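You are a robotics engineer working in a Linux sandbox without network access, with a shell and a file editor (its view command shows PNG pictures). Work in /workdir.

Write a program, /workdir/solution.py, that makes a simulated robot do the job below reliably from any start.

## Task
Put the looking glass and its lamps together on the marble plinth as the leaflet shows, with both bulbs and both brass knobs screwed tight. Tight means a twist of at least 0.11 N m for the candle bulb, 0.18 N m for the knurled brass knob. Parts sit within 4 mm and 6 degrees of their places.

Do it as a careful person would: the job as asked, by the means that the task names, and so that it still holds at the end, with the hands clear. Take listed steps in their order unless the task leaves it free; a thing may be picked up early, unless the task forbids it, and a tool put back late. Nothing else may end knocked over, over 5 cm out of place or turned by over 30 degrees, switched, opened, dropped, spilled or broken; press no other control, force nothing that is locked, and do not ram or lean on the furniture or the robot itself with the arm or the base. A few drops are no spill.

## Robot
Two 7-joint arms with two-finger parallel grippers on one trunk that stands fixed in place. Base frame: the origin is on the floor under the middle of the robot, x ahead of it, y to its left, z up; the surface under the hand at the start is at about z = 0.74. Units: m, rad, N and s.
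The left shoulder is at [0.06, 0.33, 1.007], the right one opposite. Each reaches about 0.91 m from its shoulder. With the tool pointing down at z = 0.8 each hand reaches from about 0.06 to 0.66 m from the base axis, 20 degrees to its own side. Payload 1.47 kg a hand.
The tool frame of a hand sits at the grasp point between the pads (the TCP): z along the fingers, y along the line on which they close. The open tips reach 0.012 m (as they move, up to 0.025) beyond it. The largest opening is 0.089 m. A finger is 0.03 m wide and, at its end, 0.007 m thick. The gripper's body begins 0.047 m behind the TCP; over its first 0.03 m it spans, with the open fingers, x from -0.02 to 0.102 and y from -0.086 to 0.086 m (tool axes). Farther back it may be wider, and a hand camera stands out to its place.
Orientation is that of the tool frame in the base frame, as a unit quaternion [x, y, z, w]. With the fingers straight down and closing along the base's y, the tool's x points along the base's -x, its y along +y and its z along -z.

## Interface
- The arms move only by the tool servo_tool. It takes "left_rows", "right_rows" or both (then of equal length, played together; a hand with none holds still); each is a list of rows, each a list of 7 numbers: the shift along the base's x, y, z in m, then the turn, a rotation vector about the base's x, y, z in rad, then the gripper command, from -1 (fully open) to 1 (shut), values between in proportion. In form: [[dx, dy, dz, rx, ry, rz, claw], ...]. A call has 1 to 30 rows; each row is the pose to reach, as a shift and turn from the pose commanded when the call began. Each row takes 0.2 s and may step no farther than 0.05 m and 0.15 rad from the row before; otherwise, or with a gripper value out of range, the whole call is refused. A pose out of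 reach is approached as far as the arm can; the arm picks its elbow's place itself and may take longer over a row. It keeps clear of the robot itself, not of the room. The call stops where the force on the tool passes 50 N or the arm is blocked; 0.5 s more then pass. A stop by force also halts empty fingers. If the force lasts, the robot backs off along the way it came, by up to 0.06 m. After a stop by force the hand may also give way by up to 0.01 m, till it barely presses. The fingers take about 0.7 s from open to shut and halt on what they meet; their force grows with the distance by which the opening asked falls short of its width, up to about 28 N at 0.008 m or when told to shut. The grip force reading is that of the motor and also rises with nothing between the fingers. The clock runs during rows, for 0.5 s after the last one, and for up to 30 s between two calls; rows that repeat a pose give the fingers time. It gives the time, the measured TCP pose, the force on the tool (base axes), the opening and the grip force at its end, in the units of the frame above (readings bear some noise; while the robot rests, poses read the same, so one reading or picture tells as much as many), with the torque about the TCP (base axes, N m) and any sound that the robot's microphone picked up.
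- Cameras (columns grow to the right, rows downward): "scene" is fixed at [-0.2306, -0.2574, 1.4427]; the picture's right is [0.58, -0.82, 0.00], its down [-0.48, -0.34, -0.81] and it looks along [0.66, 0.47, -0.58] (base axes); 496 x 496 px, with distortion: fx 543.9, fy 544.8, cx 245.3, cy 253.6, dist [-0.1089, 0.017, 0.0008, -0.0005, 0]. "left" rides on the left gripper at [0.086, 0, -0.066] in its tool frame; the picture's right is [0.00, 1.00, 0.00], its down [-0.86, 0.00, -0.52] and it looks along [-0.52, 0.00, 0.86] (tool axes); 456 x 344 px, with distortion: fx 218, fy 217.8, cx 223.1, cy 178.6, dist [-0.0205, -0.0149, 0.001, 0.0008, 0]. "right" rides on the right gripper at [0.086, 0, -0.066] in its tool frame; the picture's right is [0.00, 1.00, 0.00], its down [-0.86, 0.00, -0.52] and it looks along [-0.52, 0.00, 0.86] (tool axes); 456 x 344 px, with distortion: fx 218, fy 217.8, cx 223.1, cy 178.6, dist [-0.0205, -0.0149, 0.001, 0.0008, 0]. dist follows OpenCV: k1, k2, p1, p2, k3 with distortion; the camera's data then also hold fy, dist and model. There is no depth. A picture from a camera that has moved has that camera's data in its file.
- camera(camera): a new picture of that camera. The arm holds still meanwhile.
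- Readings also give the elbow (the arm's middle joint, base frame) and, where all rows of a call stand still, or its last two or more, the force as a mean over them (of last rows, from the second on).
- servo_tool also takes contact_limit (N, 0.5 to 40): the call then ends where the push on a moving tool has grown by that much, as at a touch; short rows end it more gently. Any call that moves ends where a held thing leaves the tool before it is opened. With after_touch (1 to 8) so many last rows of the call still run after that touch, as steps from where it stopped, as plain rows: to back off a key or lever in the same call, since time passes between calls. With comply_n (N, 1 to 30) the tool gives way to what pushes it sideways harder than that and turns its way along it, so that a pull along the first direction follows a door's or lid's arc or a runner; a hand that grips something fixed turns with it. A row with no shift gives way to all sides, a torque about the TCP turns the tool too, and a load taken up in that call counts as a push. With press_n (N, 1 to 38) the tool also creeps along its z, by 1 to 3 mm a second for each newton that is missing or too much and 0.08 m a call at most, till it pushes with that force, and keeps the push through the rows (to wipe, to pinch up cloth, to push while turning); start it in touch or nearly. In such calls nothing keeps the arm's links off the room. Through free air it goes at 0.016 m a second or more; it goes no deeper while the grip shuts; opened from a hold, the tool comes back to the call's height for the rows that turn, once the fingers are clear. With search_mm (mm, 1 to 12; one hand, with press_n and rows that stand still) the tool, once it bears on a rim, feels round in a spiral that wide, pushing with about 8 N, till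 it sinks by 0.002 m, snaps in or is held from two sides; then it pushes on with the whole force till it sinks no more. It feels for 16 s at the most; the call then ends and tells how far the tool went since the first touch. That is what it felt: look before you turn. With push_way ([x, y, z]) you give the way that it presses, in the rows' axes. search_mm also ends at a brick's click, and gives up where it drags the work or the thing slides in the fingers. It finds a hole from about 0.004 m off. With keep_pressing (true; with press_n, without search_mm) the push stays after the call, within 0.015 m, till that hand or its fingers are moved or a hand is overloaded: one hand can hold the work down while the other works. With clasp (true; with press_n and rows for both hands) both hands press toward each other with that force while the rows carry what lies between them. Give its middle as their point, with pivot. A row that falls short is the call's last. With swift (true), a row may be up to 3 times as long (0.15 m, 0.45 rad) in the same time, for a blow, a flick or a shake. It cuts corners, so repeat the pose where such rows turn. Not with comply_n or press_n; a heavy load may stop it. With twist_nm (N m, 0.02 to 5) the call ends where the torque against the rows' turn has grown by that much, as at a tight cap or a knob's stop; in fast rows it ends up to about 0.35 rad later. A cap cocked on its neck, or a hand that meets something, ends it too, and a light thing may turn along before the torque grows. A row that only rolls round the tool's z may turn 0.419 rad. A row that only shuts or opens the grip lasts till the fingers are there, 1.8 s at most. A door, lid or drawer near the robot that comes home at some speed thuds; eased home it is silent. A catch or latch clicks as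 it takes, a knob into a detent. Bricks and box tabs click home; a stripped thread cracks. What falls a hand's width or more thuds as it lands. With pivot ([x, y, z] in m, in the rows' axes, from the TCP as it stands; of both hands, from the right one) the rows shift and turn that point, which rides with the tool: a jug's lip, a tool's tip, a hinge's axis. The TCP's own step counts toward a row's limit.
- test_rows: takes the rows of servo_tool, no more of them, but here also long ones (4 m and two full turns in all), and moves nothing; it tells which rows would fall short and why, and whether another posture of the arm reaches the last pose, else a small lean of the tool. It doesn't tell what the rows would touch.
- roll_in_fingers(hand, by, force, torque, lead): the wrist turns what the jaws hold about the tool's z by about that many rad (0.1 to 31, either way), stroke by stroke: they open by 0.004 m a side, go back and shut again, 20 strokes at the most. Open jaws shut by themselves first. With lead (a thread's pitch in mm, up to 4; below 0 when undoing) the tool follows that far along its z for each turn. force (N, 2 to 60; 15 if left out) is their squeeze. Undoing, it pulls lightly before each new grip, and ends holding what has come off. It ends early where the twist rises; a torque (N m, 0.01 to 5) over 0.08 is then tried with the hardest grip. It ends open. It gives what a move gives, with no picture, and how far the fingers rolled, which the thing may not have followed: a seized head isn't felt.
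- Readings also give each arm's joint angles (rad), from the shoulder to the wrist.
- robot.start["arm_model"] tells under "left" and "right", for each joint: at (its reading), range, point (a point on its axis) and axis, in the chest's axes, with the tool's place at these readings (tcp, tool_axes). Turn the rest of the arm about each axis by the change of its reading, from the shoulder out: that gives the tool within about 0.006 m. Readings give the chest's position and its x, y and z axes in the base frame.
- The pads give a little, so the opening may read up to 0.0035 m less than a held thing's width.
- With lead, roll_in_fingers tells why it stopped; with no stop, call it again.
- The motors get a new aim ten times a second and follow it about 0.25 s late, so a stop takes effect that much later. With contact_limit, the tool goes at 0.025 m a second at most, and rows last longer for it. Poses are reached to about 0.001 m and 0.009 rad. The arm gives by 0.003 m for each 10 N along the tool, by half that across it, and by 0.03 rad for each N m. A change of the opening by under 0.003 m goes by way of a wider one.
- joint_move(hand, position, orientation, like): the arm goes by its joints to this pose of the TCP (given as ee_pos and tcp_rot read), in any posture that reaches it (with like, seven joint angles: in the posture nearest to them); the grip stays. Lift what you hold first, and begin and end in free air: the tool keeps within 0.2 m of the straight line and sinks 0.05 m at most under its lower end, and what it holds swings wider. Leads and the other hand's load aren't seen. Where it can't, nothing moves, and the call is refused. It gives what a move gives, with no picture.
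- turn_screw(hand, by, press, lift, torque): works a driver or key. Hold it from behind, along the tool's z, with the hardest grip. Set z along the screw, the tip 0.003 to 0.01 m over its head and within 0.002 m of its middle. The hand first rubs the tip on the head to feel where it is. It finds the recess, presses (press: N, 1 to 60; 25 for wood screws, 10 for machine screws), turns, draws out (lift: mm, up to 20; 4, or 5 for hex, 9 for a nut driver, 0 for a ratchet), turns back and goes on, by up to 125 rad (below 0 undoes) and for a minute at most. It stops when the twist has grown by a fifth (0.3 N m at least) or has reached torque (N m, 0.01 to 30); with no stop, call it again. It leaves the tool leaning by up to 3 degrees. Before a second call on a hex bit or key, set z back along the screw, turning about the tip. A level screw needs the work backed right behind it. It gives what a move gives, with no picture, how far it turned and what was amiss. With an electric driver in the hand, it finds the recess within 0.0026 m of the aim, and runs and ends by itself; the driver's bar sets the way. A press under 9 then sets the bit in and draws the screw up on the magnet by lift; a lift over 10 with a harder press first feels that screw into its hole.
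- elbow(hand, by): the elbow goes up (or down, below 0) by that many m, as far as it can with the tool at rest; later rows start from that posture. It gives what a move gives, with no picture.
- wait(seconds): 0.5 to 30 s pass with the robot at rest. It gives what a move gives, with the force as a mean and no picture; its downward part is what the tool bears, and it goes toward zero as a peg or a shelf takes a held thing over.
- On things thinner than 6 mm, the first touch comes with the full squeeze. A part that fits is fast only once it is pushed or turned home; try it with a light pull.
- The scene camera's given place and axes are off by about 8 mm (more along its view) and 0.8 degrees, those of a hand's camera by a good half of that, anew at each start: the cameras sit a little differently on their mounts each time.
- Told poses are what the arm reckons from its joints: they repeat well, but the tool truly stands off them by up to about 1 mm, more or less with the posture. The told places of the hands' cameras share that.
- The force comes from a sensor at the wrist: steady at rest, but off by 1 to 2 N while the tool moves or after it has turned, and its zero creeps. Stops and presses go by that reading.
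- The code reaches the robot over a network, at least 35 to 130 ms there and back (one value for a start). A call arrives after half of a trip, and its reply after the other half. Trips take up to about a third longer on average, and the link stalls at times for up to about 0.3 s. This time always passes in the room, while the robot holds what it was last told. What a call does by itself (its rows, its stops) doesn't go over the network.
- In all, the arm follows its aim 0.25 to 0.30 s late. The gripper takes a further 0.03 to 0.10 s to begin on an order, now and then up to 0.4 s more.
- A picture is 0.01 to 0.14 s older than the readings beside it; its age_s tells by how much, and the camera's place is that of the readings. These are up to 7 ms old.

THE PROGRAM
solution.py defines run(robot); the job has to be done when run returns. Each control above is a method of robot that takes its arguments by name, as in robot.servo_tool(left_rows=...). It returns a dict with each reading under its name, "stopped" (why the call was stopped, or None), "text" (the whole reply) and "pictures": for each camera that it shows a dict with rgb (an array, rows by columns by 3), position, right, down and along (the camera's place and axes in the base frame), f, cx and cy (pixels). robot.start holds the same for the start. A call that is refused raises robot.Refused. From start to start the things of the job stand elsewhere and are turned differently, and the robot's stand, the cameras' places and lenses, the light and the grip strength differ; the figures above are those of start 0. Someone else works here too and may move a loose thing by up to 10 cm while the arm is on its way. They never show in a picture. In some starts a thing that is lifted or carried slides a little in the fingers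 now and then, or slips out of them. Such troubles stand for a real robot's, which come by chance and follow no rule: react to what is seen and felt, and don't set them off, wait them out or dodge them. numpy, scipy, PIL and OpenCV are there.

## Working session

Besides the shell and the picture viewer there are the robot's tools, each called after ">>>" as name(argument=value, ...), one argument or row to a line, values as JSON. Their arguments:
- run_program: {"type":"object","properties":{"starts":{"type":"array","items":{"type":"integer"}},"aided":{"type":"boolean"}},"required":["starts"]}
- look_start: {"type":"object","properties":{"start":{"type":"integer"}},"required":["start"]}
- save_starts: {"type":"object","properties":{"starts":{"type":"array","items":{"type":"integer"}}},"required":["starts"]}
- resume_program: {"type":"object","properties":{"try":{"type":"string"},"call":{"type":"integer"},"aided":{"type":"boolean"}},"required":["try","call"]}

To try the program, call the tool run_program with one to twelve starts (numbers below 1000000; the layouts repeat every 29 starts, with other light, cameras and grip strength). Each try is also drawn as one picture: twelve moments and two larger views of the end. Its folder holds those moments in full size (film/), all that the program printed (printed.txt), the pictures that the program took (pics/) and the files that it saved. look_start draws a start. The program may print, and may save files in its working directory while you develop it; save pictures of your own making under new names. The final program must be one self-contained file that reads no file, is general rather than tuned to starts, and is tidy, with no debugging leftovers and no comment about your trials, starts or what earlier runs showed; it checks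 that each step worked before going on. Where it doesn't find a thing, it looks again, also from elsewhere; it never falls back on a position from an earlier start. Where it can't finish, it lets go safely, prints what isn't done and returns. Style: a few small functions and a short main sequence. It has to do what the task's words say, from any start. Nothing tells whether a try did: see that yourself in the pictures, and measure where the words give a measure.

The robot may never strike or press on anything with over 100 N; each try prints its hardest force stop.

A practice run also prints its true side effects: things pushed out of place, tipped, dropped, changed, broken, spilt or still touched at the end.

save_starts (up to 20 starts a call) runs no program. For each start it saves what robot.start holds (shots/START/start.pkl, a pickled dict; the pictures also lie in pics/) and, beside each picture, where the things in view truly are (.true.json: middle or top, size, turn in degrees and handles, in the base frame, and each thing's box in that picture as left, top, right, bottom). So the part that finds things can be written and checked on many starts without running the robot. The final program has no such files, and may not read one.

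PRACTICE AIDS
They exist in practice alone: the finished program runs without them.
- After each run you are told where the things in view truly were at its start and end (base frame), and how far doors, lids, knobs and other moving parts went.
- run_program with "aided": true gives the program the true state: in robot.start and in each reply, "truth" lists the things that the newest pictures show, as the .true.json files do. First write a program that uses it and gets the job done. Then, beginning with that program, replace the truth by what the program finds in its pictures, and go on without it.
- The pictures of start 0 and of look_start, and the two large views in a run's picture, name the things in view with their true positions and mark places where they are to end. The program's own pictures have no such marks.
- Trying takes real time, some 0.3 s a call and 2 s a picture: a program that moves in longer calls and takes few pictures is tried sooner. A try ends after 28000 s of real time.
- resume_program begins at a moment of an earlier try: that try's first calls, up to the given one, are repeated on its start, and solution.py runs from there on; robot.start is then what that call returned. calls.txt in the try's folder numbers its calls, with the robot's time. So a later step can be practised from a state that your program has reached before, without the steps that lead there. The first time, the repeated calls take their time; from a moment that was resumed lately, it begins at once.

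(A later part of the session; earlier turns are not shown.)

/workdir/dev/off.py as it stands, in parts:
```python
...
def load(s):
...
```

>>> run_program(
  starts=[212,213,214,215,216,217,218,219,220,221,222,223],
)

```text
start 212: the program ran to its end; ended at 1712 s after 967 calls; force stops 0; side effects: none; picture: runs/036_start212/film.png
truly, at the start (base frame, m): frosted lamp shade middle [0.434, -0.26, 0.766], turned 171.0 degrees; grooved post middle [0.375, 0.568, 0.758], turned -90.0 degrees; frosted lamp shade middle [0.25, 0.105, 0.805], turned -156.0 degrees; grooved post middle [0.375, 0.498, 0.758], turned -90.0 degrees; two-sided mirror pane middle [0.535, 0.503, 0.823], turned -90.0 degrees; top rail middle [0.276, 0.285, 0.756], turned -99.0 degrees; candle bulb middle [0.386, -0.086, 0.794], turned 28.0 degrees; knurled brass knob middle [0.371, 0.172, 0.762], turned 76.0 degrees; candle bulb middle [0.535, -0.189, 0.786], turned -136.0 degrees; knurled brass knob middle [0.555, 0.028, 0.762], turned 130.0 degrees; marble plinth middle [0.465, 0.218, 0.778], turned -90.0 degrees; green felt board middle [0.405, 0.218, 0.756], turned -90.0 degrees; looking glass leaflet middle [0.695, 0.159, 0.873], turned -91.0 degrees
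truly, at the end (base frame, m): frosted lamp shade middle [0.465, 0.353, 0.838], turned -139.0 degrees; grooved post middle [0.465, 0.292, 0.856], turned -90.0 degrees; frosted lamp shade middle [0.465, 0.084, 0.838], turned -82.0 degrees; grooved post middle [0.465, 0.145, 0.856], turned 90.0 degrees; two-sided mirror pane middle [0.465, 0.218, 0.853], turned 90.0 degrees; top rail middle [0.357, 0.098, 0.76], turned 109.0 degrees; candle bulb middle [0.465, 0.084, 0.837], turned 107.0 degrees; knurled brass knob middle [0.371, 0.172, 0.762], turned 76.0 degrees; candle bulb middle [0.465, 0.352, 0.836], turned 45.0 degrees; knurled brass knob middle [0.48, -0.081, 0.762], turned -110.0 degrees; pink t-shirt middle [0.684, -0.306, 0.781], its own corners (two of the hem, then the upper outer ends) [[0.765, -0.309, 0.745], [0.679, -0.329, 0.746], [0.663, -0.224, 0.755], [0.742, -0.365, 0.75]], the middle of its top edge [0.589, -0.252, 0.745], 16% lying open; small washing tub middle [0.69, -0.302, 0.785], turned 90.0 degrees; looking glass leaflet middle [0.695, 0.159, 0.873], turned -91.0 degrees; marble plinth middle [0.465, 0.218, 0.778], turned -90.0 degrees
truly, parts that move: pedal bin lid turns from 0 (shut) to 94 (open) degrees: -0 at the start, -0 to -0 on the way, -0 at the end
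Trying again: the rail slipped out of the fingers.
Trying again: the rail slipped out of the fingers.
Not done: no rail was found; a rail is not fitted; a knob is not fitted; a knob is not fitted.

start 213: the program ran to its end; ended at 2093 s after 924 calls; force stops 0; side effects: none; picture: runs/036_start213/film.png
truly, at the start (base frame, m): frosted lamp shade middle [0.395, -0.243, 0.805], turned 127.0 degrees; grooved post middle [0.375, 0.468, 0.758], turned -90.0 degrees; frosted lamp shade middle [0.483, -0.154, 0.805], turned 52.0 degrees; grooved post middle [0.375, 0.398, 0.758], turned -90.0 degrees; two-sided mirror pane middle [0.535, 0.403, 0.823], turned -90.0 degrees; top rail middle [0.393, 0.265, 0.756], turned 90.0 degrees; candle bulb middle [0.532, -0.247, 0.794], turned 92.0 degrees; knurled brass knob middle [0.273, 0.045, 0.762], turned -100.0 degrees; candle bulb middle [0.305, -0.26, 0.794], turned -158.0 degrees; knurled brass knob middle [0.517, -0.083, 0.762], turned 41.0 degrees; marble plinth middle [0.465, 0.118, 0.778], turned -90.0 degrees; green felt board middle [0.405, 0.118, 0.756], turned -90.0 degrees; pink t-shirt middle [0.684, -0.406, 0.781], its own corners (two of the hem, then the upper outer ends) [[0.765, -0.409, 0.745], [0.679, -0.429, 0.746], [0.664, -0.324, 0.755], [0.742, -0.465, 0.75]], the middle of its top edge [0.589, -0.352, 0.745], 16% lying open; small washing tub middle [0.69, -0.402, 0.785], turned 90.0 degrees; looking glass leaflet middle [0.724, 0.085, 0.873], turned -96.0 degrees
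truly, at the end (base frame, m): frosted lamp shade middle [0.466, 0.253, 0.838], turned 49.0 degrees; grooved post middle [0.465, 0.192, 0.856], turned -93.0 degrees; frosted lamp shade middle [0.465, -0.016, 0.838], turned 141.0 degrees; grooved post middle [0.465, 0.045, 0.856], turned 88.0 degrees; two-sided mirror pane middle [0.465, 0.118, 0.853], turned -90.0 degrees; top rail middle [0.464, 0.119, 0.938], turned 90.0 degrees; candle bulb middle [0.465, -0.016, 0.836], turned -12.0 degrees; knurled brass knob middle [0.465, 0.192, 0.96], turned -126.0 degrees; candle bulb middle [0.465, 0.252, 0.837], turned -81.0 degrees; knurled brass knob middle [0.465, 0.045, 0.96], turned -163.0 degrees; pink t-shirt middle [0.684, -0.406, 0.781], its own corners (two of the hem, then the upper outer ends) [[0.765, -0.409, 0.745], [0.679, -0.429, 0.746], [0.664, -0.324, 0.755], [0.742, -0.465, 0.75]], the middle of its top edge [0.589, -0.352, 0.745], 16% lying open; small washing tub middle [0.69, -0.402, 0.785], turned 90.0 degrees
truly, parts that move: pedal bin lid turns from 0 (shut) to 94 (open) degrees: -0 at the start, -0 to -0 on the way, -0 at the end
Trying again: the shade does not go into its place.
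Trying again: the knob is not where it was seen.
The looking glass is put together.

start 214: the program ran to its end; ended at 1819 s after 735 calls; force stops 0; side effects: none; picture: runs/036_start214/film.png
truly, at the start (base frame, m): frosted lamp shade middle [0.448, -0.089, 0.805], turned -76.0 degrees; grooved post middle [0.425, 0.518, 0.758], turned -90.0 degrees; frosted lamp shade middle [0.646, -0.116, 0.797], turned 99.0 degrees; grooved post middle [0.425, 0.448, 0.758], turned -90.0 degrees; two-sided mirror pane middle [0.585, 0.453, 0.823], turned -90.0 degrees; top rail middle [0.333, 0.276, 0.756], turned -117.0 degrees; candle bulb middle [0.275, -0.017, 0.786], turned -28.0 degrees; knurled brass knob middle [0.273, 0.047, 0.754], turned 93.0 degrees; candle bulb middle [0.497, -0.219, 0.794], turned 36.0 degrees; knurled brass knob middle [0.345, 0.118, 0.762], turned 27.0 degrees; marble plinth middle [0.515, 0.168, 0.778], turned -90.0 degrees; green felt board middle [0.455, 0.168, 0.756], turned -90.0 degrees; looking glass leaflet middle [0.785, 0.156, 0.873], turned -102.0 degrees; pink t-shirt middle [0.734, -0.356, 0.781], its own corners (two of the hem, then the upper outer ends) [[0.815, -0.359, 0.745], [0.729, -0.379, 0.746], [0.714, -0.274, 0.755], [0.792, -0.415, 0.75]], the middle of its top edge [0.639, -0.302, 0.745], 16% lying open
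truly, at the end (base frame, m): frosted lamp shade middle [0.516, 0.034, 0.838], turned -16.0 degrees; grooved post middle [0.514, 0.242, 0.856], turned -93.0 degrees; frosted lamp shade middle [0.514, 0.303, 0.838], turned 25.0 degrees; grooved post middle [0.515, 0.095, 0.856], turned 89.0 degrees; two-sided mirror pane middle [0.515, 0.168, 0.853], turned 90.0 degrees; top rail middle [0.514, 0.169, 0.938], turned -90.0 degrees; candle bulb middle [0.515, 0.034, 0.837], turned 20.0 degrees; knurled brass knob middle [0.514, 0.242, 0.96], turned 157.0 degrees; candle bulb middle [0.514, 0.302, 0.837], turned 129.0 degrees; knurled brass knob middle [0.515, 0.095, 0.96], turned 156.0 degrees; pink t-shirt middle [0.734, -0.356, 0.781], its own corners (two of the hem, then the upper outer ends) [[0.815, -0.359, 0.745], [0.729, -0.379, 0.746], [0.714, -0.274, 0.755], [0.792, -0.415, 0.75]], the middle of its top edge [0.639, -0.302, 0.745], 16% lying open; small washing tub middle [0.74, -0.352, 0.785], turned 90.0 degrees; looking glass leaflet middle [0.785, 0.156, 0.873], turned -102.0 degrees; marble plinth middle [0.515, 0.168, 0.778], turned -90.0 degrees
truly, parts that move: pedal bin lid turns from 0 (shut) to 94 (open) degrees: -0 at the start, -0 to -0 on the way, -0 at the end
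Trying again: the knob is not where it was seen.
The looking glass is put together.

start 215: the program ran to its end; ended at 2076 s after 872 calls; force stops 0; side effects: none; picture: runs/036_start215/film.png
truly, at the start (base frame, m): frosted lamp shade middle [0.601, -0.109, 0.805], turned -176.0 degrees; grooved post middle [0.425, 0.468, 0.758], turned -90.0 degrees; frosted lamp shade middle [0.516, -0.195, 0.805], turned -72.0 degrees; grooved post middle [0.425, 0.398, 0.758], turned -90.0 degrees; two-sided mirror pane middle [0.585, 0.403, 0.823], turned -90.0 degrees; top rail middle [0.34, 0.152, 0.756], turned -8.0 degrees; candle bulb middle [0.371, -0.249, 0.794], turned -142.0 degrees; knurled brass knob middle [0.321, -0.005, 0.762], turned -43.0 degrees; candle bulb middle [0.445, -0.119, 0.794], turned 35.0 degrees; knurled brass knob middle [0.431, -0.328, 0.754], turned 62.0 degrees; marble plinth middle [0.515, 0.118, 0.778], turned -90.0 degrees; green felt board middle [0.455, 0.118, 0.756], turned -90.0 degrees; looking glass leaflet middle [0.766, 0.072, 0.873], turned -87.0 degrees
truly, at the end (base frame, m): frosted lamp shade middle [0.515, -0.016, 0.838], turned 11.0 degrees; grooved post middle [0.515, 0.192, 0.856], turned -93.0 degrees; frosted lamp shade middle [0.516, 0.251, 0.838], turned -13.0 degrees; grooved post middle [0.515, 0.044, 0.856], turned 88.0 degrees; two-sided mirror pane middle [0.515, 0.119, 0.853], turned 90.0 degrees; top rail middle [0.514, 0.118, 0.938], turned 91.0 degrees; candle bulb middle [0.515, 0.252, 0.836], turned 174.0 degrees; knurled brass knob middle [0.515, 0.044, 0.96], turned 88.0 degrees; candle bulb middle [0.515, -0.016, 0.836], turned -145.0 degrees; knurled brass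 knob middle [0.515, 0.192, 0.96], turned 143.0 degrees; pink t-shirt middle [0.734, -0.406, 0.781], its own corners (two of the hem, then the upper outer ends) [[0.815, -0.409, 0.745], [0.729, -0.429, 0.746], [0.714, -0.324, 0.755], [0.792, -0.465, 0.75]], the middle of its top edge [0.639, -0.352, 0.745], 16% lying open; small washing tub middle [0.74, -0.402, 0.785], turned 90.0 degrees
truly, parts that move: pedal bin lid turns from 0 (shut) to 94 (open) degrees: -0 at the start, -0 to -0 on the way, -0 at the end
Trying again: joint_move was refused: it found no way there; nothing moved.
Trying again: the shade does not go into its place.
Trying again: the pane slipped out of the fingers.
The looking glass is put together.

start 216: the program ran to its end; ended at 1874 s after 774 calls; force stops 0; side effects: none; picture: runs/036_start216/film.png
truly, at the start (base frame, m): frosted lamp shade middle [0.595, -0.313, 0.797], turned 80.0 degrees; grooved post middle [0.525, 0.518, 0.758], turned -90.0 degrees; frosted lamp shade middle [0.601, -0.162, 0.805], turned 111.0 degrees; grooved post middle [0.525, 0.448, 0.758], turned -90.0 degrees; two-sided mirror pane middle [0.685, 0.453, 0.823], turned -90.0 degrees; top rail middle [0.508, 0.226, 0.756], turned 100.0 degrees; candle bulb middle [0.729, -0.174, 0.786], turned 118.0 degrees; knurled brass knob middle [0.373, 0.315, 0.754], turned 74.0 degrees; candle bulb middle [0.417, -0.125, 0.794], turned 178.0 degrees; knurled brass knob middle [0.534, -0.129, 0.762], turned -87.0 degrees; green felt board middle [0.555, 0.168, 0.756], turned -90.0 degrees; marble plinth middle [0.615, 0.168, 0.778], turned -90.0 degrees
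truly, at the end (base frame, m): frosted lamp shade middle [0.615, 0.303, 0.838], turned -161.0 degrees; grooved post middle [0.615, 0.242, 0.856], turned -92.0 degrees; frosted lamp shade middle [0.615, 0.034, 0.838], turned -129.0 degrees; grooved post middle [0.615, 0.095, 0.856], turned 87.0 degrees; two-sided mirror pane middle [0.615, 0.168, 0.853], turned 91.0 degrees; top rail middle [0.614, 0.169, 0.938], turned 90.0 degrees; candle bulb middle [0.615, 0.035, 0.837], turned -59.0 degrees; knurled brass knob middle [0.615, 0.242, 0.96], turned 153.0 degrees; candle bulb middle [0.615, 0.303, 0.837], turned 2.0 degrees; knurled brass knob middle [0.615, 0.095, 0.96], turned -105.0 degrees; pink t-shirt middle [0.834, -0.356, 0.781], its own corners (two of the hem, then the upper outer ends) [[0.915, -0.359, 0.745], [0.829, -0.379, 0.746], [0.814, -0.274, 0.755], [0.892, -0.415, 0.75]], the middle of its top edge [0.739, -0.302, 0.745], 16% lying open; small washing tub middle [0.84, -0.352, 0.785], turned 90.0 degrees; marble plinth middle [0.615, 0.169, 0.778], turned -90.0 degrees
truly, parts that move: pedal bin lid turns from 0 (shut) to 94 (open) degrees: -0 at the start, -0 to -0 on the way, -0 at the end
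The looking glass is put together.

start 217: the program ran to its end; ended at 1411 s after 759 calls; force stops 0; side effects: vm post0 on the floor; picture: runs/036_start217/film.png
truly, at the start (base frame, m): frosted lamp shade middle [0.474, -0.276, 0.797], turned 176.0 degrees; grooved post middle [0.475, 0.518, 0.758], turned -90.0 degrees; frosted lamp shade middle [0.368, -0.093, 0.805], turned 174.0 degrees; grooved post middle [0.475, 0.448, 0.758], turned -90.0 degrees; two-sided mirror pane middle [0.635, 0.453, 0.823], turned -90.0 degrees; top rail middle [0.43, 0.294, 0.756], turned -109.0 degrees; candle bulb middle [0.467, 0.011, 0.794], turned 85.0 degrees; knurled brass knob middle [0.359, -0.269, 0.754], turned -34.0 degrees; candle bulb middle [0.337, -0.012, 0.786], turned -84.0 degrees; knurled brass knob middle [0.392, -0.004, 0.762], turned -112.0 degrees; green felt board middle [0.505, 0.168, 0.756], turned -90.0 degrees; marble plinth middle [0.565, 0.168, 0.778], turned -90.0 degrees
truly, at the end (base frame, m): frosted lamp shade middle [0.565, 0.303, 0.838], turned -109.0 degrees; grooved post middle [-0.558, 0.613, 0.01], turned 103.0 degrees; frosted lamp shade middle [0.565, 0.033, 0.838], turned 129.0 degrees; grooved post middle [0.565, 0.094, 0.856], turned 90.0 degrees; two-sided mirror pane middle [0.635, 0.453, 0.823], turned -90.0 degrees; top rail middle [0.43, 0.294, 0.756], turned -109.0 degrees; candle bulb middle [0.565, 0.034, 0.837], turned -78.0 degrees; knurled brass knob middle [0.359, -0.269, 0.754], turned -34.0 degrees; candle bulb middle [0.565, 0.302, 0.837], turned -171.0 degrees; knurled brass knob middle [0.392, -0.004, 0.762], turned -112.0 degrees; pink t-shirt middle [0.784, -0.356,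 0.781], its own corners (two of the hem, then the upper outer ends) [[0.865, -0.36, 0.745], [0.779, -0.379, 0.746], [0.763, -0.274, 0.755], [0.842, -0.415, 0.75]], the middle of its top edge [0.689, -0.303, 0.745], 16% lying open; small washing tub middle [0.79, -0.352, 0.785], turned 90.0 degrees; marble plinth middle [0.565, 0.168, 0.778], turned -90.0 degrees
truly, parts that move: pedal bin lid turns from 0 (shut) to 94 (open) degrees: -0 at the start, -0 to -0 on the way, -0 at the end
Trying again: the post slipped out of the fingers.
Not done: no post was found; a post is not fitted; a pane is not fitted; a rail is not fitted; a knob is not fitted; a knob is not fitted.

start 218: the program ran to its end; ended at 1743 s after 746 calls; force stops 0; side effects: none; picture: runs/036_start218/film.png
truly, at the start (base frame, m): frosted lamp shade middle [0.478, -0.082, 0.805], turned -175.0 degrees; grooved post middle [0.425, 0.518, 0.758], turned -90.0 degrees; frosted lamp shade middle [0.321, -0.127, 0.805], turned 39.0 degrees; grooved post middle [0.425, 0.448, 0.758], turned -90.0 degrees; two-sided mirror pane middle [0.585, 0.453, 0.823], turned -90.0 degrees; top rail middle [0.341, -0.015, 0.756], turned 5.0 degrees; candle bulb middle [0.302, 0.091, 0.794], turned -162.0 degrees; knurled brass knob middle [0.435, 0.176, 0.762], turned 12.0 degrees; candle bulb middle [0.563, -0.236, 0.786], turned -166.0 degrees; knurled brass knob middle [0.36, -0.232, 0.754], turned -112.0 degrees; marble plinth middle [0.515, 0.168, 0.778], turned -90.0 degrees; looking glass leaflet middle [0.753, 0.151, 0.873], turned -87.0 degrees; green felt board middle [0.455, 0.168, 0.756], turned -90.0 degrees; pink t-shirt middle [0.734, -0.356, 0.781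], its own corners (two of the hem, then the upper outer ends) [[0.815, -0.36, 0.745], [0.729, -0.379, 0.746], [0.713, -0.274, 0.755], [0.792, -0.415, 0.75]], the middle of its top edge [0.639, -0.303, 0.745], 16% lying open; small washing tub middle [0.74, -0.352, 0.785], turned 90.0 degrees
truly, at the end (base frame, m): frosted lamp shade middle [0.516, 0.034, 0.838], turned 95.0 degrees; grooved post middle [0.515, 0.242, 0.856], turned -93.0 degrees; frosted lamp shade middle [0.516, 0.302, 0.838], turned -36.0 degrees; grooved post middle [0.515, 0.095, 0.856], turned 89.0 degrees; two-sided mirror pane middle [0.515, 0.168, 0.853], turned -90.0 degrees; top rail middle [0.514, 0.168, 0.938], turned -89.0 degrees; candle bulb middle [0.515, 0.034, 0.836], turned 155.0 degrees; knurled brass knob middle [0.515, 0.095, 0.96], turned 114.0 degrees; candle bulb middle [0.515, 0.302, 0.836], turned 179.0 degrees; knurled brass knob middle [0.515, 0.242, 0.96], turned 76.0 degrees; pink t-shirt middle [0.734, -0.356, 0.781], its own corners (two of the hem, then the upper outer ends) [[0.815, -0.36, 0.745], [0.729, -0.379, 0.746], [0.713, -0.274, 0.755], [0.792, -0.415, 0.75]], the middle of its top edge [0.639, -0.303, 0.745], 16% lying open; small washing tub middle [0.74, -0.352, 0.785], turned 90.0 degrees; looking glass leaflet middle [0.753, 0.151, 0.873], turned -87.0 degrees; marble plinth middle [0.515, 0.168, 0.778], turned -90.0 degrees
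truly, parts that move: pedal bin lid turns from 0 (shut) to 94 (open) degrees: -0 at the start, -0 to -0 on the way, -0 at the end
Trying again: the post is not where it was seen.
The looking glass is put together.

start 219: the program ran to its end; ended at 1836 s after 696 calls; force stops 0; side effects: none; picture: runs/036_start219/film.png
truly, at the start (base frame, m): frosted lamp shade middle [0.443, -0.118, 0.805], turned 73.0 degrees; grooved post middle [0.425, 0.468, 0.758], turned -90.0 degrees; frosted lamp shade middle [0.369, -0.321, 0.797], turned 157.0 degrees; grooved post middle [0.425, 0.398, 0.758], turned -90.0 degrees; two-sided mirror pane middle [0.585, 0.403, 0.823], turned -90.0 degrees; top rail middle [0.307, 0.132, 0.756], turned -70.0 degrees; candle bulb middle [0.406, 0.125, 0.794], turned 40.0 degrees; knurled brass knob middle [0.515, -0.261, 0.762], turned -14.0 degrees; candle bulb middle [0.326, -0.036, 0.794], turned 38.0 degrees; knurled brass knob middle [0.419, 0.013, 0.762], turned -37.0 degrees; marble plinth middle [0.515, 0.118, 0.778], turned -90.0 degrees; green felt board middle [0.455, 0.118, 0.756], turned -90.0 degrees; looking glass leaflet middle [0.752, 0.219, 0.873], turned -86.0 degrees
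truly, at the end (base frame, m): frosted lamp shade middle [0.515, -0.015, 0.838], turned -92.0 degrees; grooved post middle [0.514, 0.192, 0.856], turned -93.0 degrees; frosted lamp shade middle [0.515, 0.252, 0.838], turned -113.0 degrees; grooved post middle [0.515, 0.044, 0.856], turned 88.0 degrees; two-sided mirror pane middle [0.515, 0.119, 0.853], turned 91.0 degrees; top rail middle [0.514, 0.118, 0.938], turned 91.0 degrees; candle bulb middle [0.515, -0.016, 0.836], turned -154.0 degrees; knurled brass knob middle [0.514, 0.192, 0.96], turned -35.0 degrees; candle bulb middle [0.514, 0.252, 0.836], turned -127.0 degrees; knurled brass knob middle [0.515, 0.044, 0.96], turned -129.0 degrees; pink t-shirt middle [0.734, -0.406, 0.781], its own corners (two of the hem, then the upper outer ends) [[0.815, -0.409, 0.745], [0.729, -0.429, 0.746], [0.714, -0.324, 0.755], [0.792, -0.465, 0.75]], the middle of its top edge [0.639, -0.352, 0.745], 16% lying open; small washing tub middle [0.74, -0.402, 0.785], turned 90.0 degrees; looking glass leaflet middle [0.752, 0.219, 0.873], turned -86.0 degrees
truly, parts that move: pedal bin lid turns from 0 (shut) to 94 (open) degrees: -0 at the start, -0 to -0 on the way, -0 at the end
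The looking glass is put together.

start 220: the program ran to its end; ended at 1674 s after 696 calls; force stops 0; side effects: none; picture: runs/036_start220/film.png
truly, at the start (base frame, m): frosted lamp shade middle [0.456, 0.263, 0.805], turned 35.0 degrees; grooved post middle [0.475, 0.568, 0.758], turned -90.0 degrees; frosted lamp shade middle [0.641, -0.153, 0.805], turned -16.0 degrees; grooved post middle [0.475, 0.498, 0.758], turned -90.0 degrees; two-sided mirror pane middle [0.635, 0.503, 0.823], turned -90.0 degrees; top rail middle [0.416, 0.07, 0.756], turned -37.0 degrees; candle bulb middle [0.674, -0.04, 0.786], turned 40.0 degrees; knurled brass knob middle [0.367, 0.356, 0.762], turned 52.0 degrees; candle bulb middle [0.522, -0.202, 0.786], turned 113.0 degrees; knurled brass knob middle [0.35, -0.12, 0.762], turned -62.0 degrees; green felt board middle [0.505, 0.218, 0.756], turned -90.0 degrees; marble plinth middle [0.565, 0.218, 0.778], turned -90.0 degrees; looking glass leaflet middle [0.803, 0.255, 0.873], turned -96.0 degrees
truly, at the end (base frame, m): frosted lamp shade middle [0.565, 0.084, 0.838], turned -115.0 degrees; grooved post middle [0.564, 0.292, 0.856], turned -93.0 degrees; frosted lamp shade middle [0.565, 0.351, 0.838], turned -166.0 degrees; grooved post middle [0.565, 0.144, 0.856], turned 88.0 degrees; two-sided mirror pane middle [0.564, 0.217, 0.853], turned -90.0 degrees; top rail middle [0.564, 0.219, 0.938], turned 91.0 degrees; candle bulb middle [0.565, 0.084, 0.836], turned 146.0 degrees; knurled brass knob middle [0.565, 0.144, 0.96], turned -120.0 degrees; candle bulb middle [0.564, 0.352, 0.836], turned -126.0 degrees; knurled brass knob middle [0.564, 0.291, 0.96], turned -20.0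 degrees; pink t-shirt middle [0.784, -0.306, 0.781], its own corners (two of the hem, then the upper outer ends) [[0.865, -0.31, 0.745], [0.779, -0.329, 0.746], [0.763, -0.224, 0.755], [0.842, -0.365, 0.75]], the middle of its top edge [0.689, -0.253, 0.745], 16% lying open; looking glass leaflet middle [0.803, 0.255, 0.873], turned -96.0 degrees; small washing tub middle [0.79, -0.302, 0.785], turned 90.0 degrees; marble plinth middle [0.565, 0.218, 0.778], turned -90.0 degrees; green felt board middle [0.505, 0.218, 0.756], turned -90.0 degrees
The looking glass is put together.

start 221: the program ran to its end; ended at 1788 s after 723 calls; force stops 0; side effects: none; picture: runs/036_start221/film.png
truly, at the start (base frame, m): frosted lamp shade middle [0.388, -0.044, 0.805], turned 7.0 degrees; grooved post middle [0.375, 0.518, 0.758], turned -90.0 degrees; frosted lamp shade middle [0.552, 0.045, 0.805], turned 176.0 degrees; grooved post middle [0.375, 0.448, 0.758], turned -90.0 degrees; two-sided mirror pane middle [0.535, 0.453, 0.823], turned -90.0 degrees; top rail middle [0.355, 0.258, 0.756], turned -70.0 degrees; candle bulb middle [0.558, 0.112, 0.794], turned -9.0 degrees; knurled brass knob middle [0.307, -0.295, 0.752], turned 129.0 degrees; candle bulb middle [0.25, -0.157, 0.794], turned 162.0 degrees; knurled brass knob middle [0.247, 0.254, 0.762], turned 131.0 degrees; looking glass leaflet middle [0.721, 0.059, 0.873], turned -94.0 degrees; marble plinth middle [0.465, 0.168, 0.778], turned -90.0 degrees; green felt board middle [0.405, 0.168, 0.756], turned -90.0 degrees; pink t-shirt middle [0.684, -0.356, 0.781], its own corners (two of the hem, then the upper outer ends) [[0.765, -0.359, 0.745], [0.679, -0.379, 0.746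], [0.664, -0.274, 0.755], [0.742, -0.415, 0.75]], the middle of its top edge [0.589, -0.302, 0.745], 16% lying open; small washing tub middle [0.69, -0.352, 0.785], turned 90.0 degrees
truly, at the end (base frame, m): frosted lamp shade middle [0.465, 0.303, 0.838], turned 112.0 degrees; frosted lamp shade middle [0.466, 0.034, 0.838], turned -79.0 degrees; grooved post middle [0.466, 0.095, 0.856], turned 89.0 degrees; two-sided mirror pane middle [0.465, 0.168, 0.853], turned 90.0 degrees; top rail middle [0.465, 0.169, 0.938], turned 90.0 degrees; candle bulb middle [0.465, 0.034, 0.837], turned -96.0 degrees; knurled brass knob middle [0.466, 0.242, 0.96], turned 175.0 degrees; knurled brass knob middle [0.466, 0.095, 0.96], turned -38.0 degrees; pink t-shirt middle [0.684, -0.356, 0.781], its own corners (two of the hem, then the upper outer ends) [[0.765, -0.359, 0.745], [0.679, -0.379, 0.746], [0.664, -0.274, 0.755], [0.742, -0.415, 0.75]], the middle of its top edge [0.589, -0.302, 0.745], 16% lying open; small washing tub middle [0.69, -0.352, 0.785], turned 90.0 degrees
truly, parts that move: pedal bin lid turns from 0 (shut) to 94 (open) degrees: -0 at the start, -0 to -0 on the way, -0 at the end
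Trying again: the post is not where it was seen.
Trying again: joint_move was refused: it found no way there; nothing moved.
The looking glass is put together.

start 222: the program ran to its end; ended at 1840 s after 787 calls; force stops 0; side effects: none; picture: runs/036_start222/film.png
truly, at the start (base frame, m): frosted lamp shade middle [0.252, -0.198, 0.805], turned 61.0 degrees; grooved post middle [0.375, 0.518, 0.758], turned -90.0 degrees; frosted lamp shade middle [0.414, -0.08, 0.805], turned 154.0 degrees; grooved post middle [0.375, 0.448, 0.758], turned -90.0 degrees; two-sided mirror pane middle [0.535, 0.453, 0.823], turned -90.0 degrees; top rail middle [0.317, 0.14, 0.756], turned 108.0 degrees; candle bulb middle [0.531, -0.181, 0.794], turned -116.0 degrees; knurled brass knob middle [0.374, 0.396, 0.762], turned 107.0 degrees; candle bulb middle [0.265, -0.076, 0.794], turned 130.0 degrees; knurled brass knob middle [0.381, 0.275, 0.762], turned -33.0 degrees; looking glass leaflet middle [0.724, 0.238, 0.873], turned -87.0 degrees; marble plinth middle [0.465, 0.168, 0.778], turned -90.0 degrees; green felt board middle [0.405, 0.168, 0.756], turned -90.0 degrees; pink t-shirt middle [0.684, -0.356, 0.781], its own corners (two of the hem, then the upper outer ends) [[0.765, -0.359, 0.745], [0.679, -0.379, 0.746], [0.664, -0.274, 0.755], [0.742, -0.415, 0.75]], the middle of its top edge [0.589, -0.302, 0.745], 16% lying open; small washing tub middle [0.69, -0.352, 0.785], turned 90.0 degrees
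truly, at the end (base frame, m): frosted lamp shade middle [0.465, 0.302, 0.838], turned 76.0 degrees; grooved post middle [0.464, 0.243, 0.856], turned -93.0 degrees; frosted lamp shade middle [0.465, 0.034, 0.838], turned 121.0 degrees; grooved post middle [0.465, 0.094, 0.856], turned 87.0 degrees; two-sided mirror pane middle [0.465, 0.168, 0.853], turned 91.0 degrees; top rail middle [0.464, 0.168, 0.938], turned 91.0 degrees; candle bulb middle [0.465, 0.034, 0.837], turned -143.0 degrees; knurled brass knob middle [0.464, 0.243, 0.96], turned -141.0 degrees; candle bulb middle [0.464, 0.302, 0.837], turned -47.0 degrees; knurled brass knob middle [0.465, 0.094, 0.96], turned 128.0 degrees; pink t-shirt middle [0.684, -0.356, 0.781], its own corners (two of the hem, then the upper outer ends) [[0.765, -0.359, 0.745], [0.679, -0.379, 0.746], [0.664, -0.274, 0.755], [0.742, -0.415, 0.75]], the middle of its top edge [0.589, -0.302, 0.745], 16% lying open; small washing tub middle [0.69, -0.352, 0.785], turned 90.0 degrees; looking glass leaflet middle [0.724, 0.238, 0.873], turned -87.0 degrees
truly, parts that move: pedal bin lid turns from 0 (shut) to 94 (open) degrees: -0 at the start, -0 to -0 on the way, -0 at the end
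Trying again: the knob is not where it was seen.
Trying again: the rail slipped out of the fingers.
Trying again: the knob slipped out of the fingers.
The looking glass is put together.

start 223: the program ran to its end; ended at 1757 s after 722 calls; force stops 0; side effects: none; picture: runs/036_start223/film.png
truly, at the start (base frame, m): frosted lamp shade middle [0.418, 0.018, 0.805], turned 76.0 degrees; grooved post middle [0.425, 0.468, 0.758], turned -90.0 degrees; frosted lamp shade middle [0.571, -0.249, 0.805], turned -36.0 degrees; grooved post middle [0.425, 0.398, 0.758], turned -90.0 degrees; two-sided mirror pane middle [0.585, 0.403, 0.823], turned -90.0 degrees; top rail middle [0.352, 0.264, 0.756], turned 50.0 degrees; candle bulb middle [0.277, -0.114, 0.786], turned 13.0 degrees; knurled brass knob middle [0.324, 0.1, 0.762], turned -117.0 degrees; candle bulb middle [0.392, -0.24, 0.794], turned -55.0 degrees; knurled brass knob middle [0.296, 0.016, 0.762], turned -53.0 degrees; marble plinth middle [0.515, 0.118, 0.778], turned -90.0 degrees; green felt board middle [0.455, 0.118, 0.756], turned -90.0 degrees; looking glass leaflet middle [0.775, 0.121, 0.873], turned -82.0 degrees
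truly, at the end (base frame, m): frosted lamp shade middle [0.515, -0.016, 0.838], turned -119.0 degrees; grooved post middle [0.515, 0.192, 0.856], turned -93.0 degrees; frosted lamp shade middle [0.516, 0.253, 0.838], turned 25.0 degrees; grooved post middle [0.515, 0.045, 0.856], turned 88.0 degrees; two-sided mirror pane middle [0.515, 0.118, 0.853], turned 90.0 degrees; top rail middle [0.514, 0.118, 0.938], turned -90.0 degrees; candle bulb middle [0.515, 0.252, 0.837], turned -87.0 degrees; knurled brass knob middle [0.515, 0.045, 0.96], turned 147.0 degrees; candle bulb middle [0.515, -0.016, 0.836], turned 172.0 degrees; knurled brass knob middle [0.515, 0.192, 0.96], turned -80.0 degrees; pink t-shirt middle [0.734, -0.406, 0.781], its own corners (two of the hem, then the upper outer ends) [[0.815, -0.409, 0.745], [0.729, -0.429, 0.746], [0.714, -0.324, 0.755], [0.792, -0.465, 0.75]], the middle of its top edge [0.639, -0.352, 0.745], 16% lying open; small washing tub middle [0.74, -0.402, 0.785], turned 90.0 degrees
truly, parts that move: pedal bin lid turns from 0 (shut) to 94 (open) degrees: -0 at the start, -0 to -0 on the way, -0 at the end
The looking glass is put together.
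```

```bash
cd /workdir; cat dev/pl.py dev/ps.py; grep -n -i "left the tool\|thud\|refus" runs/036_start217/calls.txt | cut -c1-200; sed -n 1,5p runs/036_start217/calls.txt | cut -c1-250
```

```text
import sys, glob, json, os, numpy as np
d=sys.argv[1]; a,b=int(sys.argv[2]),int(sys.argv[3]); only=sys.argv[4] if len(sys.argv)>4 else ''
cams=[l.split() for l in open(f'/workdir/runs/{d}/calls.txt') if 'camera' in l]
fs=sorted(glob.glob(f'/workdir/runs/{d}/pics/*.json'), key=lambda f:int(os.path.basename(f).split('_')[0]))[3:]
for c,f in zip(cams,fs):
    if a<=int(c[0])<=b and only in f:
        j=json.load(open(f)); print(f'c{c[0]}/{float(c[1]):.0f}s', os.path.basename(f)[:-5].replace('_left','L').replace('_right','R'), ','.join(f'{x:.2f}' for x in j['position']), end=' | ')
print()
import sys, glob, cv2, numpy as np
d=sys.argv[1]; ids=sys.argv[2].split(','); cols=int(sys.argv[3]) if len(sys.argv)>3 else 3
ims=[]
for i in ids:
    f=glob.glob(f'/workdir/runs/{d}/pics/{int(i):03d}_*.png')[0] if not i.startswith('f') else sorted(glob.glob(f'/workdir/runs/{d}/film/*.png'))[int(i[1:])]
    im=cv2.imread(f); im=cv2.resize(im,(456,344)) if im.shape[0]!=344 and not all(x.startswith('f') for x in ids) else im
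    cv2.putText(im,f.split('/')[-1][:-4],(5,18),0,0.55,(0,255,255),2); ims.append(im)
while len(ims)%cols: ims.append(np.zeros_like(ims[0]))
cv2.imwrite('/workdir/v/a.jpg',np.vstack([np.hstack(ims[i:i+cols]) for i in range(0,len(ims),cols)]),[1,88])
1 2.6 s servo_tool
2 6.2 s joint_move
3 8.5 s servo_tool
4 9.4 s joint_move
5 12.0 s joint_move
```

View /workdir/runs/036_start217/film.png

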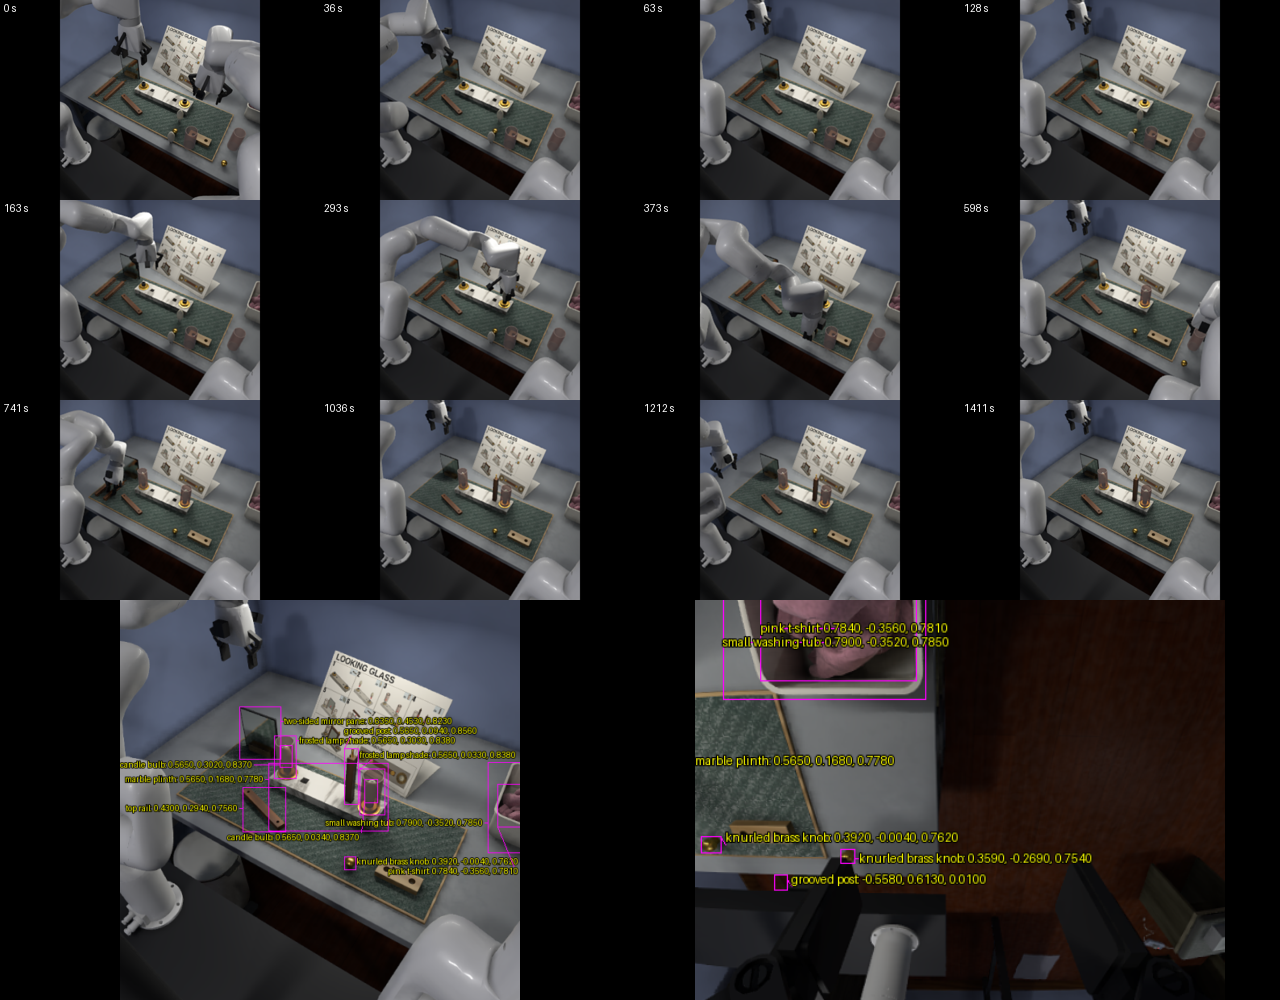

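```bash
cd /workdir && awk '$2>=860 && $2<=1040 {printf "%s/%s/%s ", $1,$2,substr($4,1,3)}' runs/036_start217/calls.txt; echo; python3 dev/pl.py 036_start217 400 500
```

```text
397/862.2/joi 398/863.8/ser 399/864.9/wai 400/864.9/cam 401/876.5/ser 402/877.7/ser 403/880.0/joi 404/882.2/joi 405/884.8/ser 406/885.8/wai 407/885.9/cam 408/887.8/ser 409/890.6/ser 410/891.6/wai 411/891.7/cam 412/893.9/ser 413/894.8/ser 414/895.6/ser 415/898.8/ser 416/902.0/joi 417/904.8/ser 418/907.0/ser 419/909.7/ser 420/910.7/ser 421/912.0/ser 422/913.4/ser 423/916.1/ser 424/918.1/joi 425/919.2/ser 426/920.4/ser 427/921.5/wai 428/921.5/cam 429/924.3/joi 430/925.4/wai 431/925.4/cam 432/928.0/joi 433/929.0/wai 434/929.1/cam 435/931.6/joi 436/932.7/wai 437/932.8/cam 438/936.0/ser 439/937.2/ser 440/939.6/joi 441/940.8/ser 442/941.8/wai 443/941.9/cam 444/943.7/ser 445/946.5/ser 446/947.5/wai 447/947.6/cam 448/949.6/ser 449/950.8/ser 450/951.9/ser 451/952.9/ser 452/954.5/ser 453/957.1/joi 454/958.7/ser 455/960.0/ser 456/961.1/wai 457/961.2/cam 458/964.1/joi 459/965.1/wai 460/965.2/cam 461/967.9/joi 462/969.0/wai 463/969.0/cam 464/971.4/joi 465/972.5/wai 466/972.5/cam 467/976.0/ser 468/979.3/joi 469/981.6/joi 470/982.7/wai 471/982.8/cam 472/984.2/joi 473/985.3/wai 474/985.3/cam 475/987.0/joi 476/988.0/wai 477/988.1/cam 478/989.5/joi 479/990.6/wai 480/990.6/cam 481/991.9/joi 482/993.0/wai 483/993.0/cam 484/995.0/joi 485/996.1/wai 486/996.1/cam 487/999.1/joi 488/1001.2/joi 489/1002.2/wai 490/1002.3/cam 491/1003.8/joi 492/1004.9/wai 493/1004.9/cam 494/1007.2/joi 495/1008.3/wai 496/1008.3/cam 497/1010.0/joi 498/1011.0/wai 499/1011.1/cam 500/1012.4/joi 501/1013.4/wai 502/1013.5/cam 503/1015.7/joi 504/1016.8/wai 505/1016.8/cam 506/1035.7/joi 507/1038.1/joi 508/1039.2/wai 509/1039.2/cam 
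c400/865s 442L 0.33,0.56,1.00 | c407/886s 450L 0.55,0.52,0.85 | c411/892s 454L 0.55,0.52,0.79 | c428/922s 471L 0.26,0.55,1.05 | c431/925s 475L 0.43,0.64,1.05 | c434/929s 478L 0.52,0.47,1.05 | c437/933s 481L 0.35,0.38,1.05 | c443/942s 487L 0.47,0.49,1.04 | c447/948s 491L 0.47,0.49,0.98 | c457/961s 501L 0.39,0.38,1.00 | c460/965s 504L 0.56,0.47,1.00 | c463/969s 507L 0.48,0.64,1.00 | c466/972s 510L 0.30,0.55,1.00 | c471/983s 516R 0.46,-0.01,1.15 | c474/985s 519R 0.46,-0.19,1.15 | c477/988s 522R 0.46,-0.37,1.15 | c480/991s 525R 0.63,-0.35,1.16 | c483/993s 528R 0.63,-0.19,1.16 | c486/996s 531R 0.63,-0.03,1.16 | c490/1002s 535L 0.46,0.06,1.15 | c493/1005s 538L 0.56,0.11,1.16 | c496/1008s 541L 0.56,0.29,1.16 | c499/1011s 544L 0.56,0.47,1.16 | 
```

```bash
cd /workdir && python3 dev/ps.py 036_start217 471,487,491,501,507,510; python3 - <<'E'
import json
for n in ('487','491'):
    j=json.load(open(f'/workdir/runs/036_start217/pics/{n}_left.json')); print(j['position'],j['along'],j['right'])
E
```

```text
[0.4733, 0.4853, 1.0423] [-0.4995, 0.1464, -0.8538] [-0.2832, -0.959, 0.0013]
[0.4737, 0.4858, 0.9818] [-0.4999, 0.1427, -0.8542] [-0.2745, -0.9616, -0.0001]
```

View /workdir/v/a.jpg

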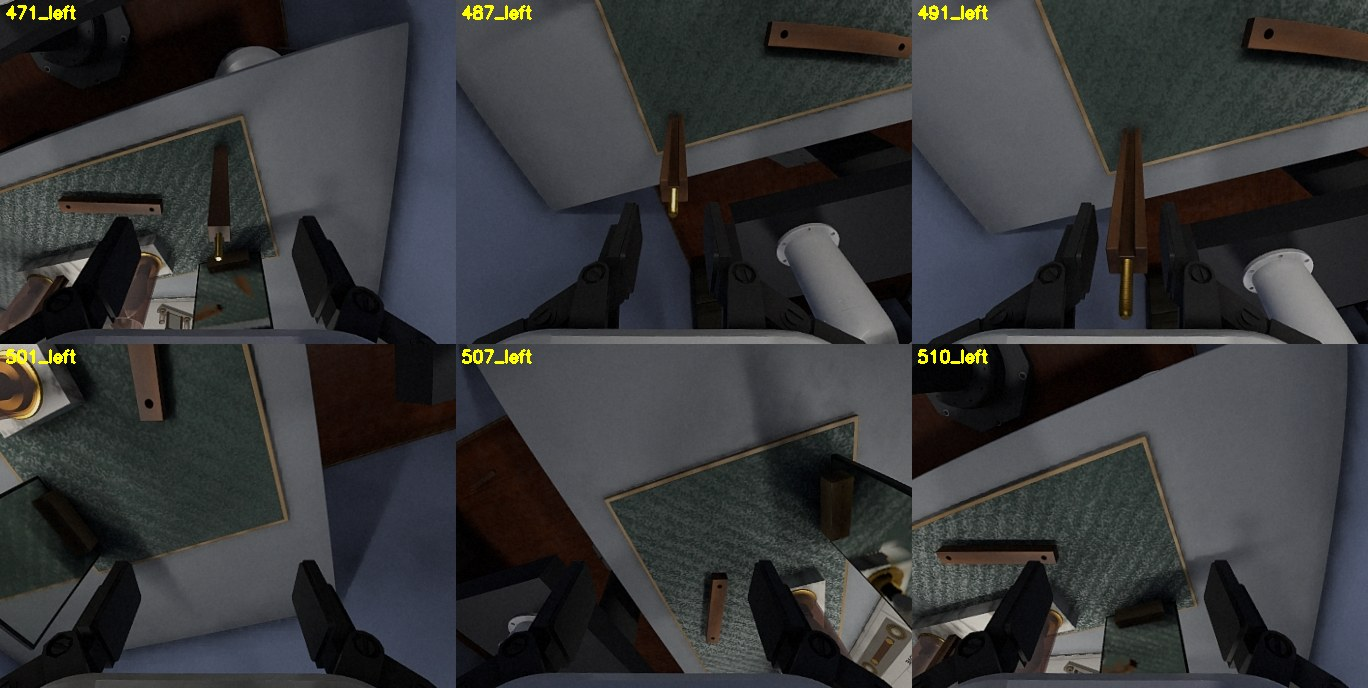

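```bash
cd /workdir && cat src/c_find.py; python3 dev/pl.py 036_start212 560 690 left
```

```text
# ---------------------------------------------------------------- finding

CELL, LEVELS = 0.006, np.arange(0.008, 0.27, 0.008)


@dataclass(eq=False)
class Part:
    """A thing at a pose."""
    kind: Kind
    pose: np.ndarray
    score: float = 1        # how well the views bear the pose out
    hemmed: bool = False    # whether something beside it keeps the fingers from their full depth

    @property
    def place(self):
        return apply(self.pose, self.kind.middle)[:2]

    @property
    def cloud(self):
        return apply(self.pose, self.kind.cloud)


def floor_under(steps, points):
    """The height under points of the table and the steps on it: the felt and the marble, as (side faces, rise)."""
    return TABLE + sum(rise * np.clip(0.5 - 100 * distance(faces, points), 0, 1) for faces, rise in steps)


def votes(views, steps, low, high):
    """A grid of cells over the table between two corners, and the colour that each view shows at each."""
    grid = np.stack(np.meshgrid(*[np.arange(a, b, CELL) for a, b in zip(low, high)], LEVELS, indexing="ij"), -1)
    grid[..., 2] += floor_under(steps, grid[:, :, :1])
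    return grid, np.array([v.colours_at(v.project(grid.reshape(-1, 3))).reshape(grid.shape[:3]) for v in views])


def share(seen, colour):
    """From 0 to 1 for each cell: how well the views agree that it has this colour."""
    return np.clip((seen & colour > 0).sum(0) / np.maximum((seen > 0).sum(0), 2.4) * 2.5 - 1.1, 0, 1)


def find_felt(grid, seen):
    """The side faces of the felt board."""
    green = ndimage.binary_closing(ndimage.binary_opening(share(seen, GREEN)[..., 0] > 0.5), iterations=5)
    patches = ndimage.label(green)[0]
    cells = grid[patches == np.bincount(patches[green]).argmax(), 0, :2]
    middle, (depth, width), yaw = cv2.minAreaRect(np.float32(cells))
    return faces_of(apply(shift(*middle) @ turn(z=yaw), box(500 * depth + 14, 500 * width + 14, 9000)))


def rests(kind, yaws):
    """The ways in which a thing may stand or lie, its middle over the origin."""
    ways = [turn(z=yaw) for yaw in ([0] if kind in ROUND else yaws)]
    if kind.waist:
        ways += [turn(z=yaw) @ turn(y=90) for yaw in yaws]
    if kind is KNOB:
        ways.append(DOWN)
    return [shift(*-apply(way, kind.middle)[:2], -apply(way, kind.points)[:, 2].min(initial=0)) @ way for way in ways]


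def stencil(kind, rest):
    """Weights for the cells around a resting thing: above 0 on its footprint, below 0 on a ring round it."""
    inside = np.zeros((71, 71))
    for piece in kind.main_pieces:
        cv2.fillConvexPoly(inside, cv2.convexHull((apply(rest, piece)[:, :2] / CELL + 35.5).astype(np.int32)), 1)
    around = cv2.dilate(inside, np.ones((7, 7))) - cv2.dilate(inside, np.ones((3, 3)))
    return (inside / inside.sum() - around / around.sum()).T


def blobs(grid, seen, kind, vacant=1):
    """Yields, best first, the places and yaws at which a patch of the thing's colour has its footprint."""
    best, yaws = np.zeros((2, *grid.shape[:2]))
    own = ndimage.white_tophat(share(seen, kind.colours[0]), (14, 14, 1)) * vacant
    for yaw in range(0, 180, 9):
        for rest in rests(kind, [yaw]):
            heights = apply(rest, kind.pieces[0])[:, 2]
            levels = abs(LEVELS - heights.mean()) < 0.005 + np.ptp(heights) / 4
            match = cv2.filter2D(own[..., levels].mean(2), -1, stencil(kind, rest))
            yaws[match > best] = yaw
            best = np.maximum(best, match)
    while best.max() > 0.2:
        at = np.unravel_index(best.argmax(), best.shape)
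        yield grid[at][0, :2], yaws[at]
        best[norm(grid[..., 0, :2] - grid[at][0, :2], axis=2) < 0.035] = 0


def rated(views, steps, kind, pose):
    """A part at a pose; its score is its likeness, less where it would float or sink."""
    points = apply(pose, kind.points)
    over_floor = (points[:, 2] - floor_under(steps, points)).min()
    return Part(kind, pose, likeness(views, kind, pose) / (1 + (over_floor / 0.012) ** 2))


def settle(views, steps, kind, pose):
    """Fits a part both freely and flat on the floor; flat wins unless it looks clearly less like the views."""
    free = rated(views, steps, kind, fit(views, kind, pose, FREE, (6, 4, 3, 2)))
    middle, up = apply(free.pose, kind.middle), abs(free.pose[2, :3]).argmax()
    if up != 2 and kind in ROUND:
        return free
    righting = Rotation.align_vectors([0, 0, free.pose[2, up]], free.pose[:3, up])[0]
    flat = twist([0, 0, 0, *righting.as_rotvec()]) @ free.pose
    floor = min((TABLE, FELT, MARBLE), key=lambda z: abs(floor_under(steps, middle) - z))
    flat = shift(*(middle - apply(flat, kind.middle))[:2], floor - apply(flat, kind.points)[:, 2].min()) @ flat
    flat = rated(views, steps, kind, fit(views, kind, flat, [(up + 1) % 3, (up + 2) % 3, up + 3], (5, 3, 2, 2)))
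    return flat if flat.score > 0.8 * free.score else free


def best_part(views, steps, kind, place, yaw, guesses=()):
    """The likeliest way in which a thing may stand or lie near a place."""
    turns = {PANE: (-9, 0, 9), KNOB: range(0, 360, 60), BULB: range(0, 360, 90), POST: (0, 45, 180)}.get(kind, [0])
    point = np.array([[*place, MARBLE]])
    views = sorted(views, key=lambda v: norm(v.pose[:3, 3] - point) + (v.colours_at(v.project(point))[0] == 0))[:6]
    spot = shift(*place, floor_under(steps, point[0]))
    poses = [fit(views, kind, spot @ rest, [0, 1, 2, 5], (10, 7, 5)) for rest in rests(kind, yaw + np.array(turns))]
    parts = [settle(views, steps, kind, pose) for pose in [*guesses, *poses]]
    return max(parts, key=lambda part: part.score + 0.05 * (lean(part.pose) < 1))


def find_parts(views, steps, grid, seen, kinds, expected, known):
    """The parts of these kinds that the views show on a grid, likeliest first and each clear of all others."""
    parts, found = [settle(views, steps, part.kind, part.pose) for part in expected], []
    taken = np.vstack([p.cloud[p.cloud[:, 2] > MARBLE + 0.002] if p.kind is PLINTH else p.cloud for p in known])
    vacant = KDTree(taken[:, :2]).query(grid[:, :, :1, :2], distance_upper_bound=CELL)[0] > CELL
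    for kind in kinds:
        seeds = itertools.islice(blobs(grid, seen, STAND if kind is PANE else kind, vacant), 8)
        parts += [best_part(views, steps, kind, *seed) for seed in seeds]
    for part in sorted(parts, key=lambda p: -p.score * (2 if p.kind is POST else 1)):
        middle = apply(part.pose, part.kind.middle)
        if part.score > 0.3 and all(p.kind.distance(apply(inv(p.pose), middle)) > 0.006 for p in known + found):
            found.append(part)
    return found


def face_groove(views, part):
    """Turns an upright post's frame so that its groove, the darkest of four notches in its top, is toward -y."""
    def brightness(pose):
        notch = apply(pose, box(2, (-8.5, -7), (174, 174)))
        return sum(cv2.remap(v.image, np.float32([v.project(notch)]), None, cv2.INTER_LINEAR).mean() for v in views)
    if part.kind is POST and lean(part.pose) < 12:
        part.pose = min((part.pose @ turn(z=yaw) for yaw in range(0, 360, 90)), key=brightness)
c582/1203s 632L 0.15,0.09,1.06 | c585/1207s 635L 0.29,-0.05,1.06 | c588/1210s 638L 0.43,0.09,1.06 | c591/1214s 641L 0.29,0.23,1.06 | c597/1224s 647L 0.27,0.17,0.90 | c601/1229s 651L 0.27,0.17,0.84 | c611/1242s 662L 0.32,0.23,1.06 | c614/1246s 665L 0.47,0.10,1.06 | c617/1250s 668L 0.34,-0.05,1.06 | c620/1254s 671L 0.19,0.08,1.06 | c625/1260s 676L 0.17,0.09,1.06 | c628/1263s 679L 0.31,-0.05,1.06 | c631/1267s 682L 0.44,0.09,1.06 | c634/1270s 685L 0.30,0.23,1.06 | c640/1280s 691L 0.28,0.17,0.90 | c644/1286s 695L 0.28,0.17,0.84 | c655/1299s 706L 0.32,0.23,1.06 | c658/1303s 709L 0.46,0.10,1.06 | c661/1306s 713L 0.33,-0.05,1.06 | c664/1310s 716L 0.19,0.08,1.06 | c689/1343s 741L 0.46,0.06,1.15 | 
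```

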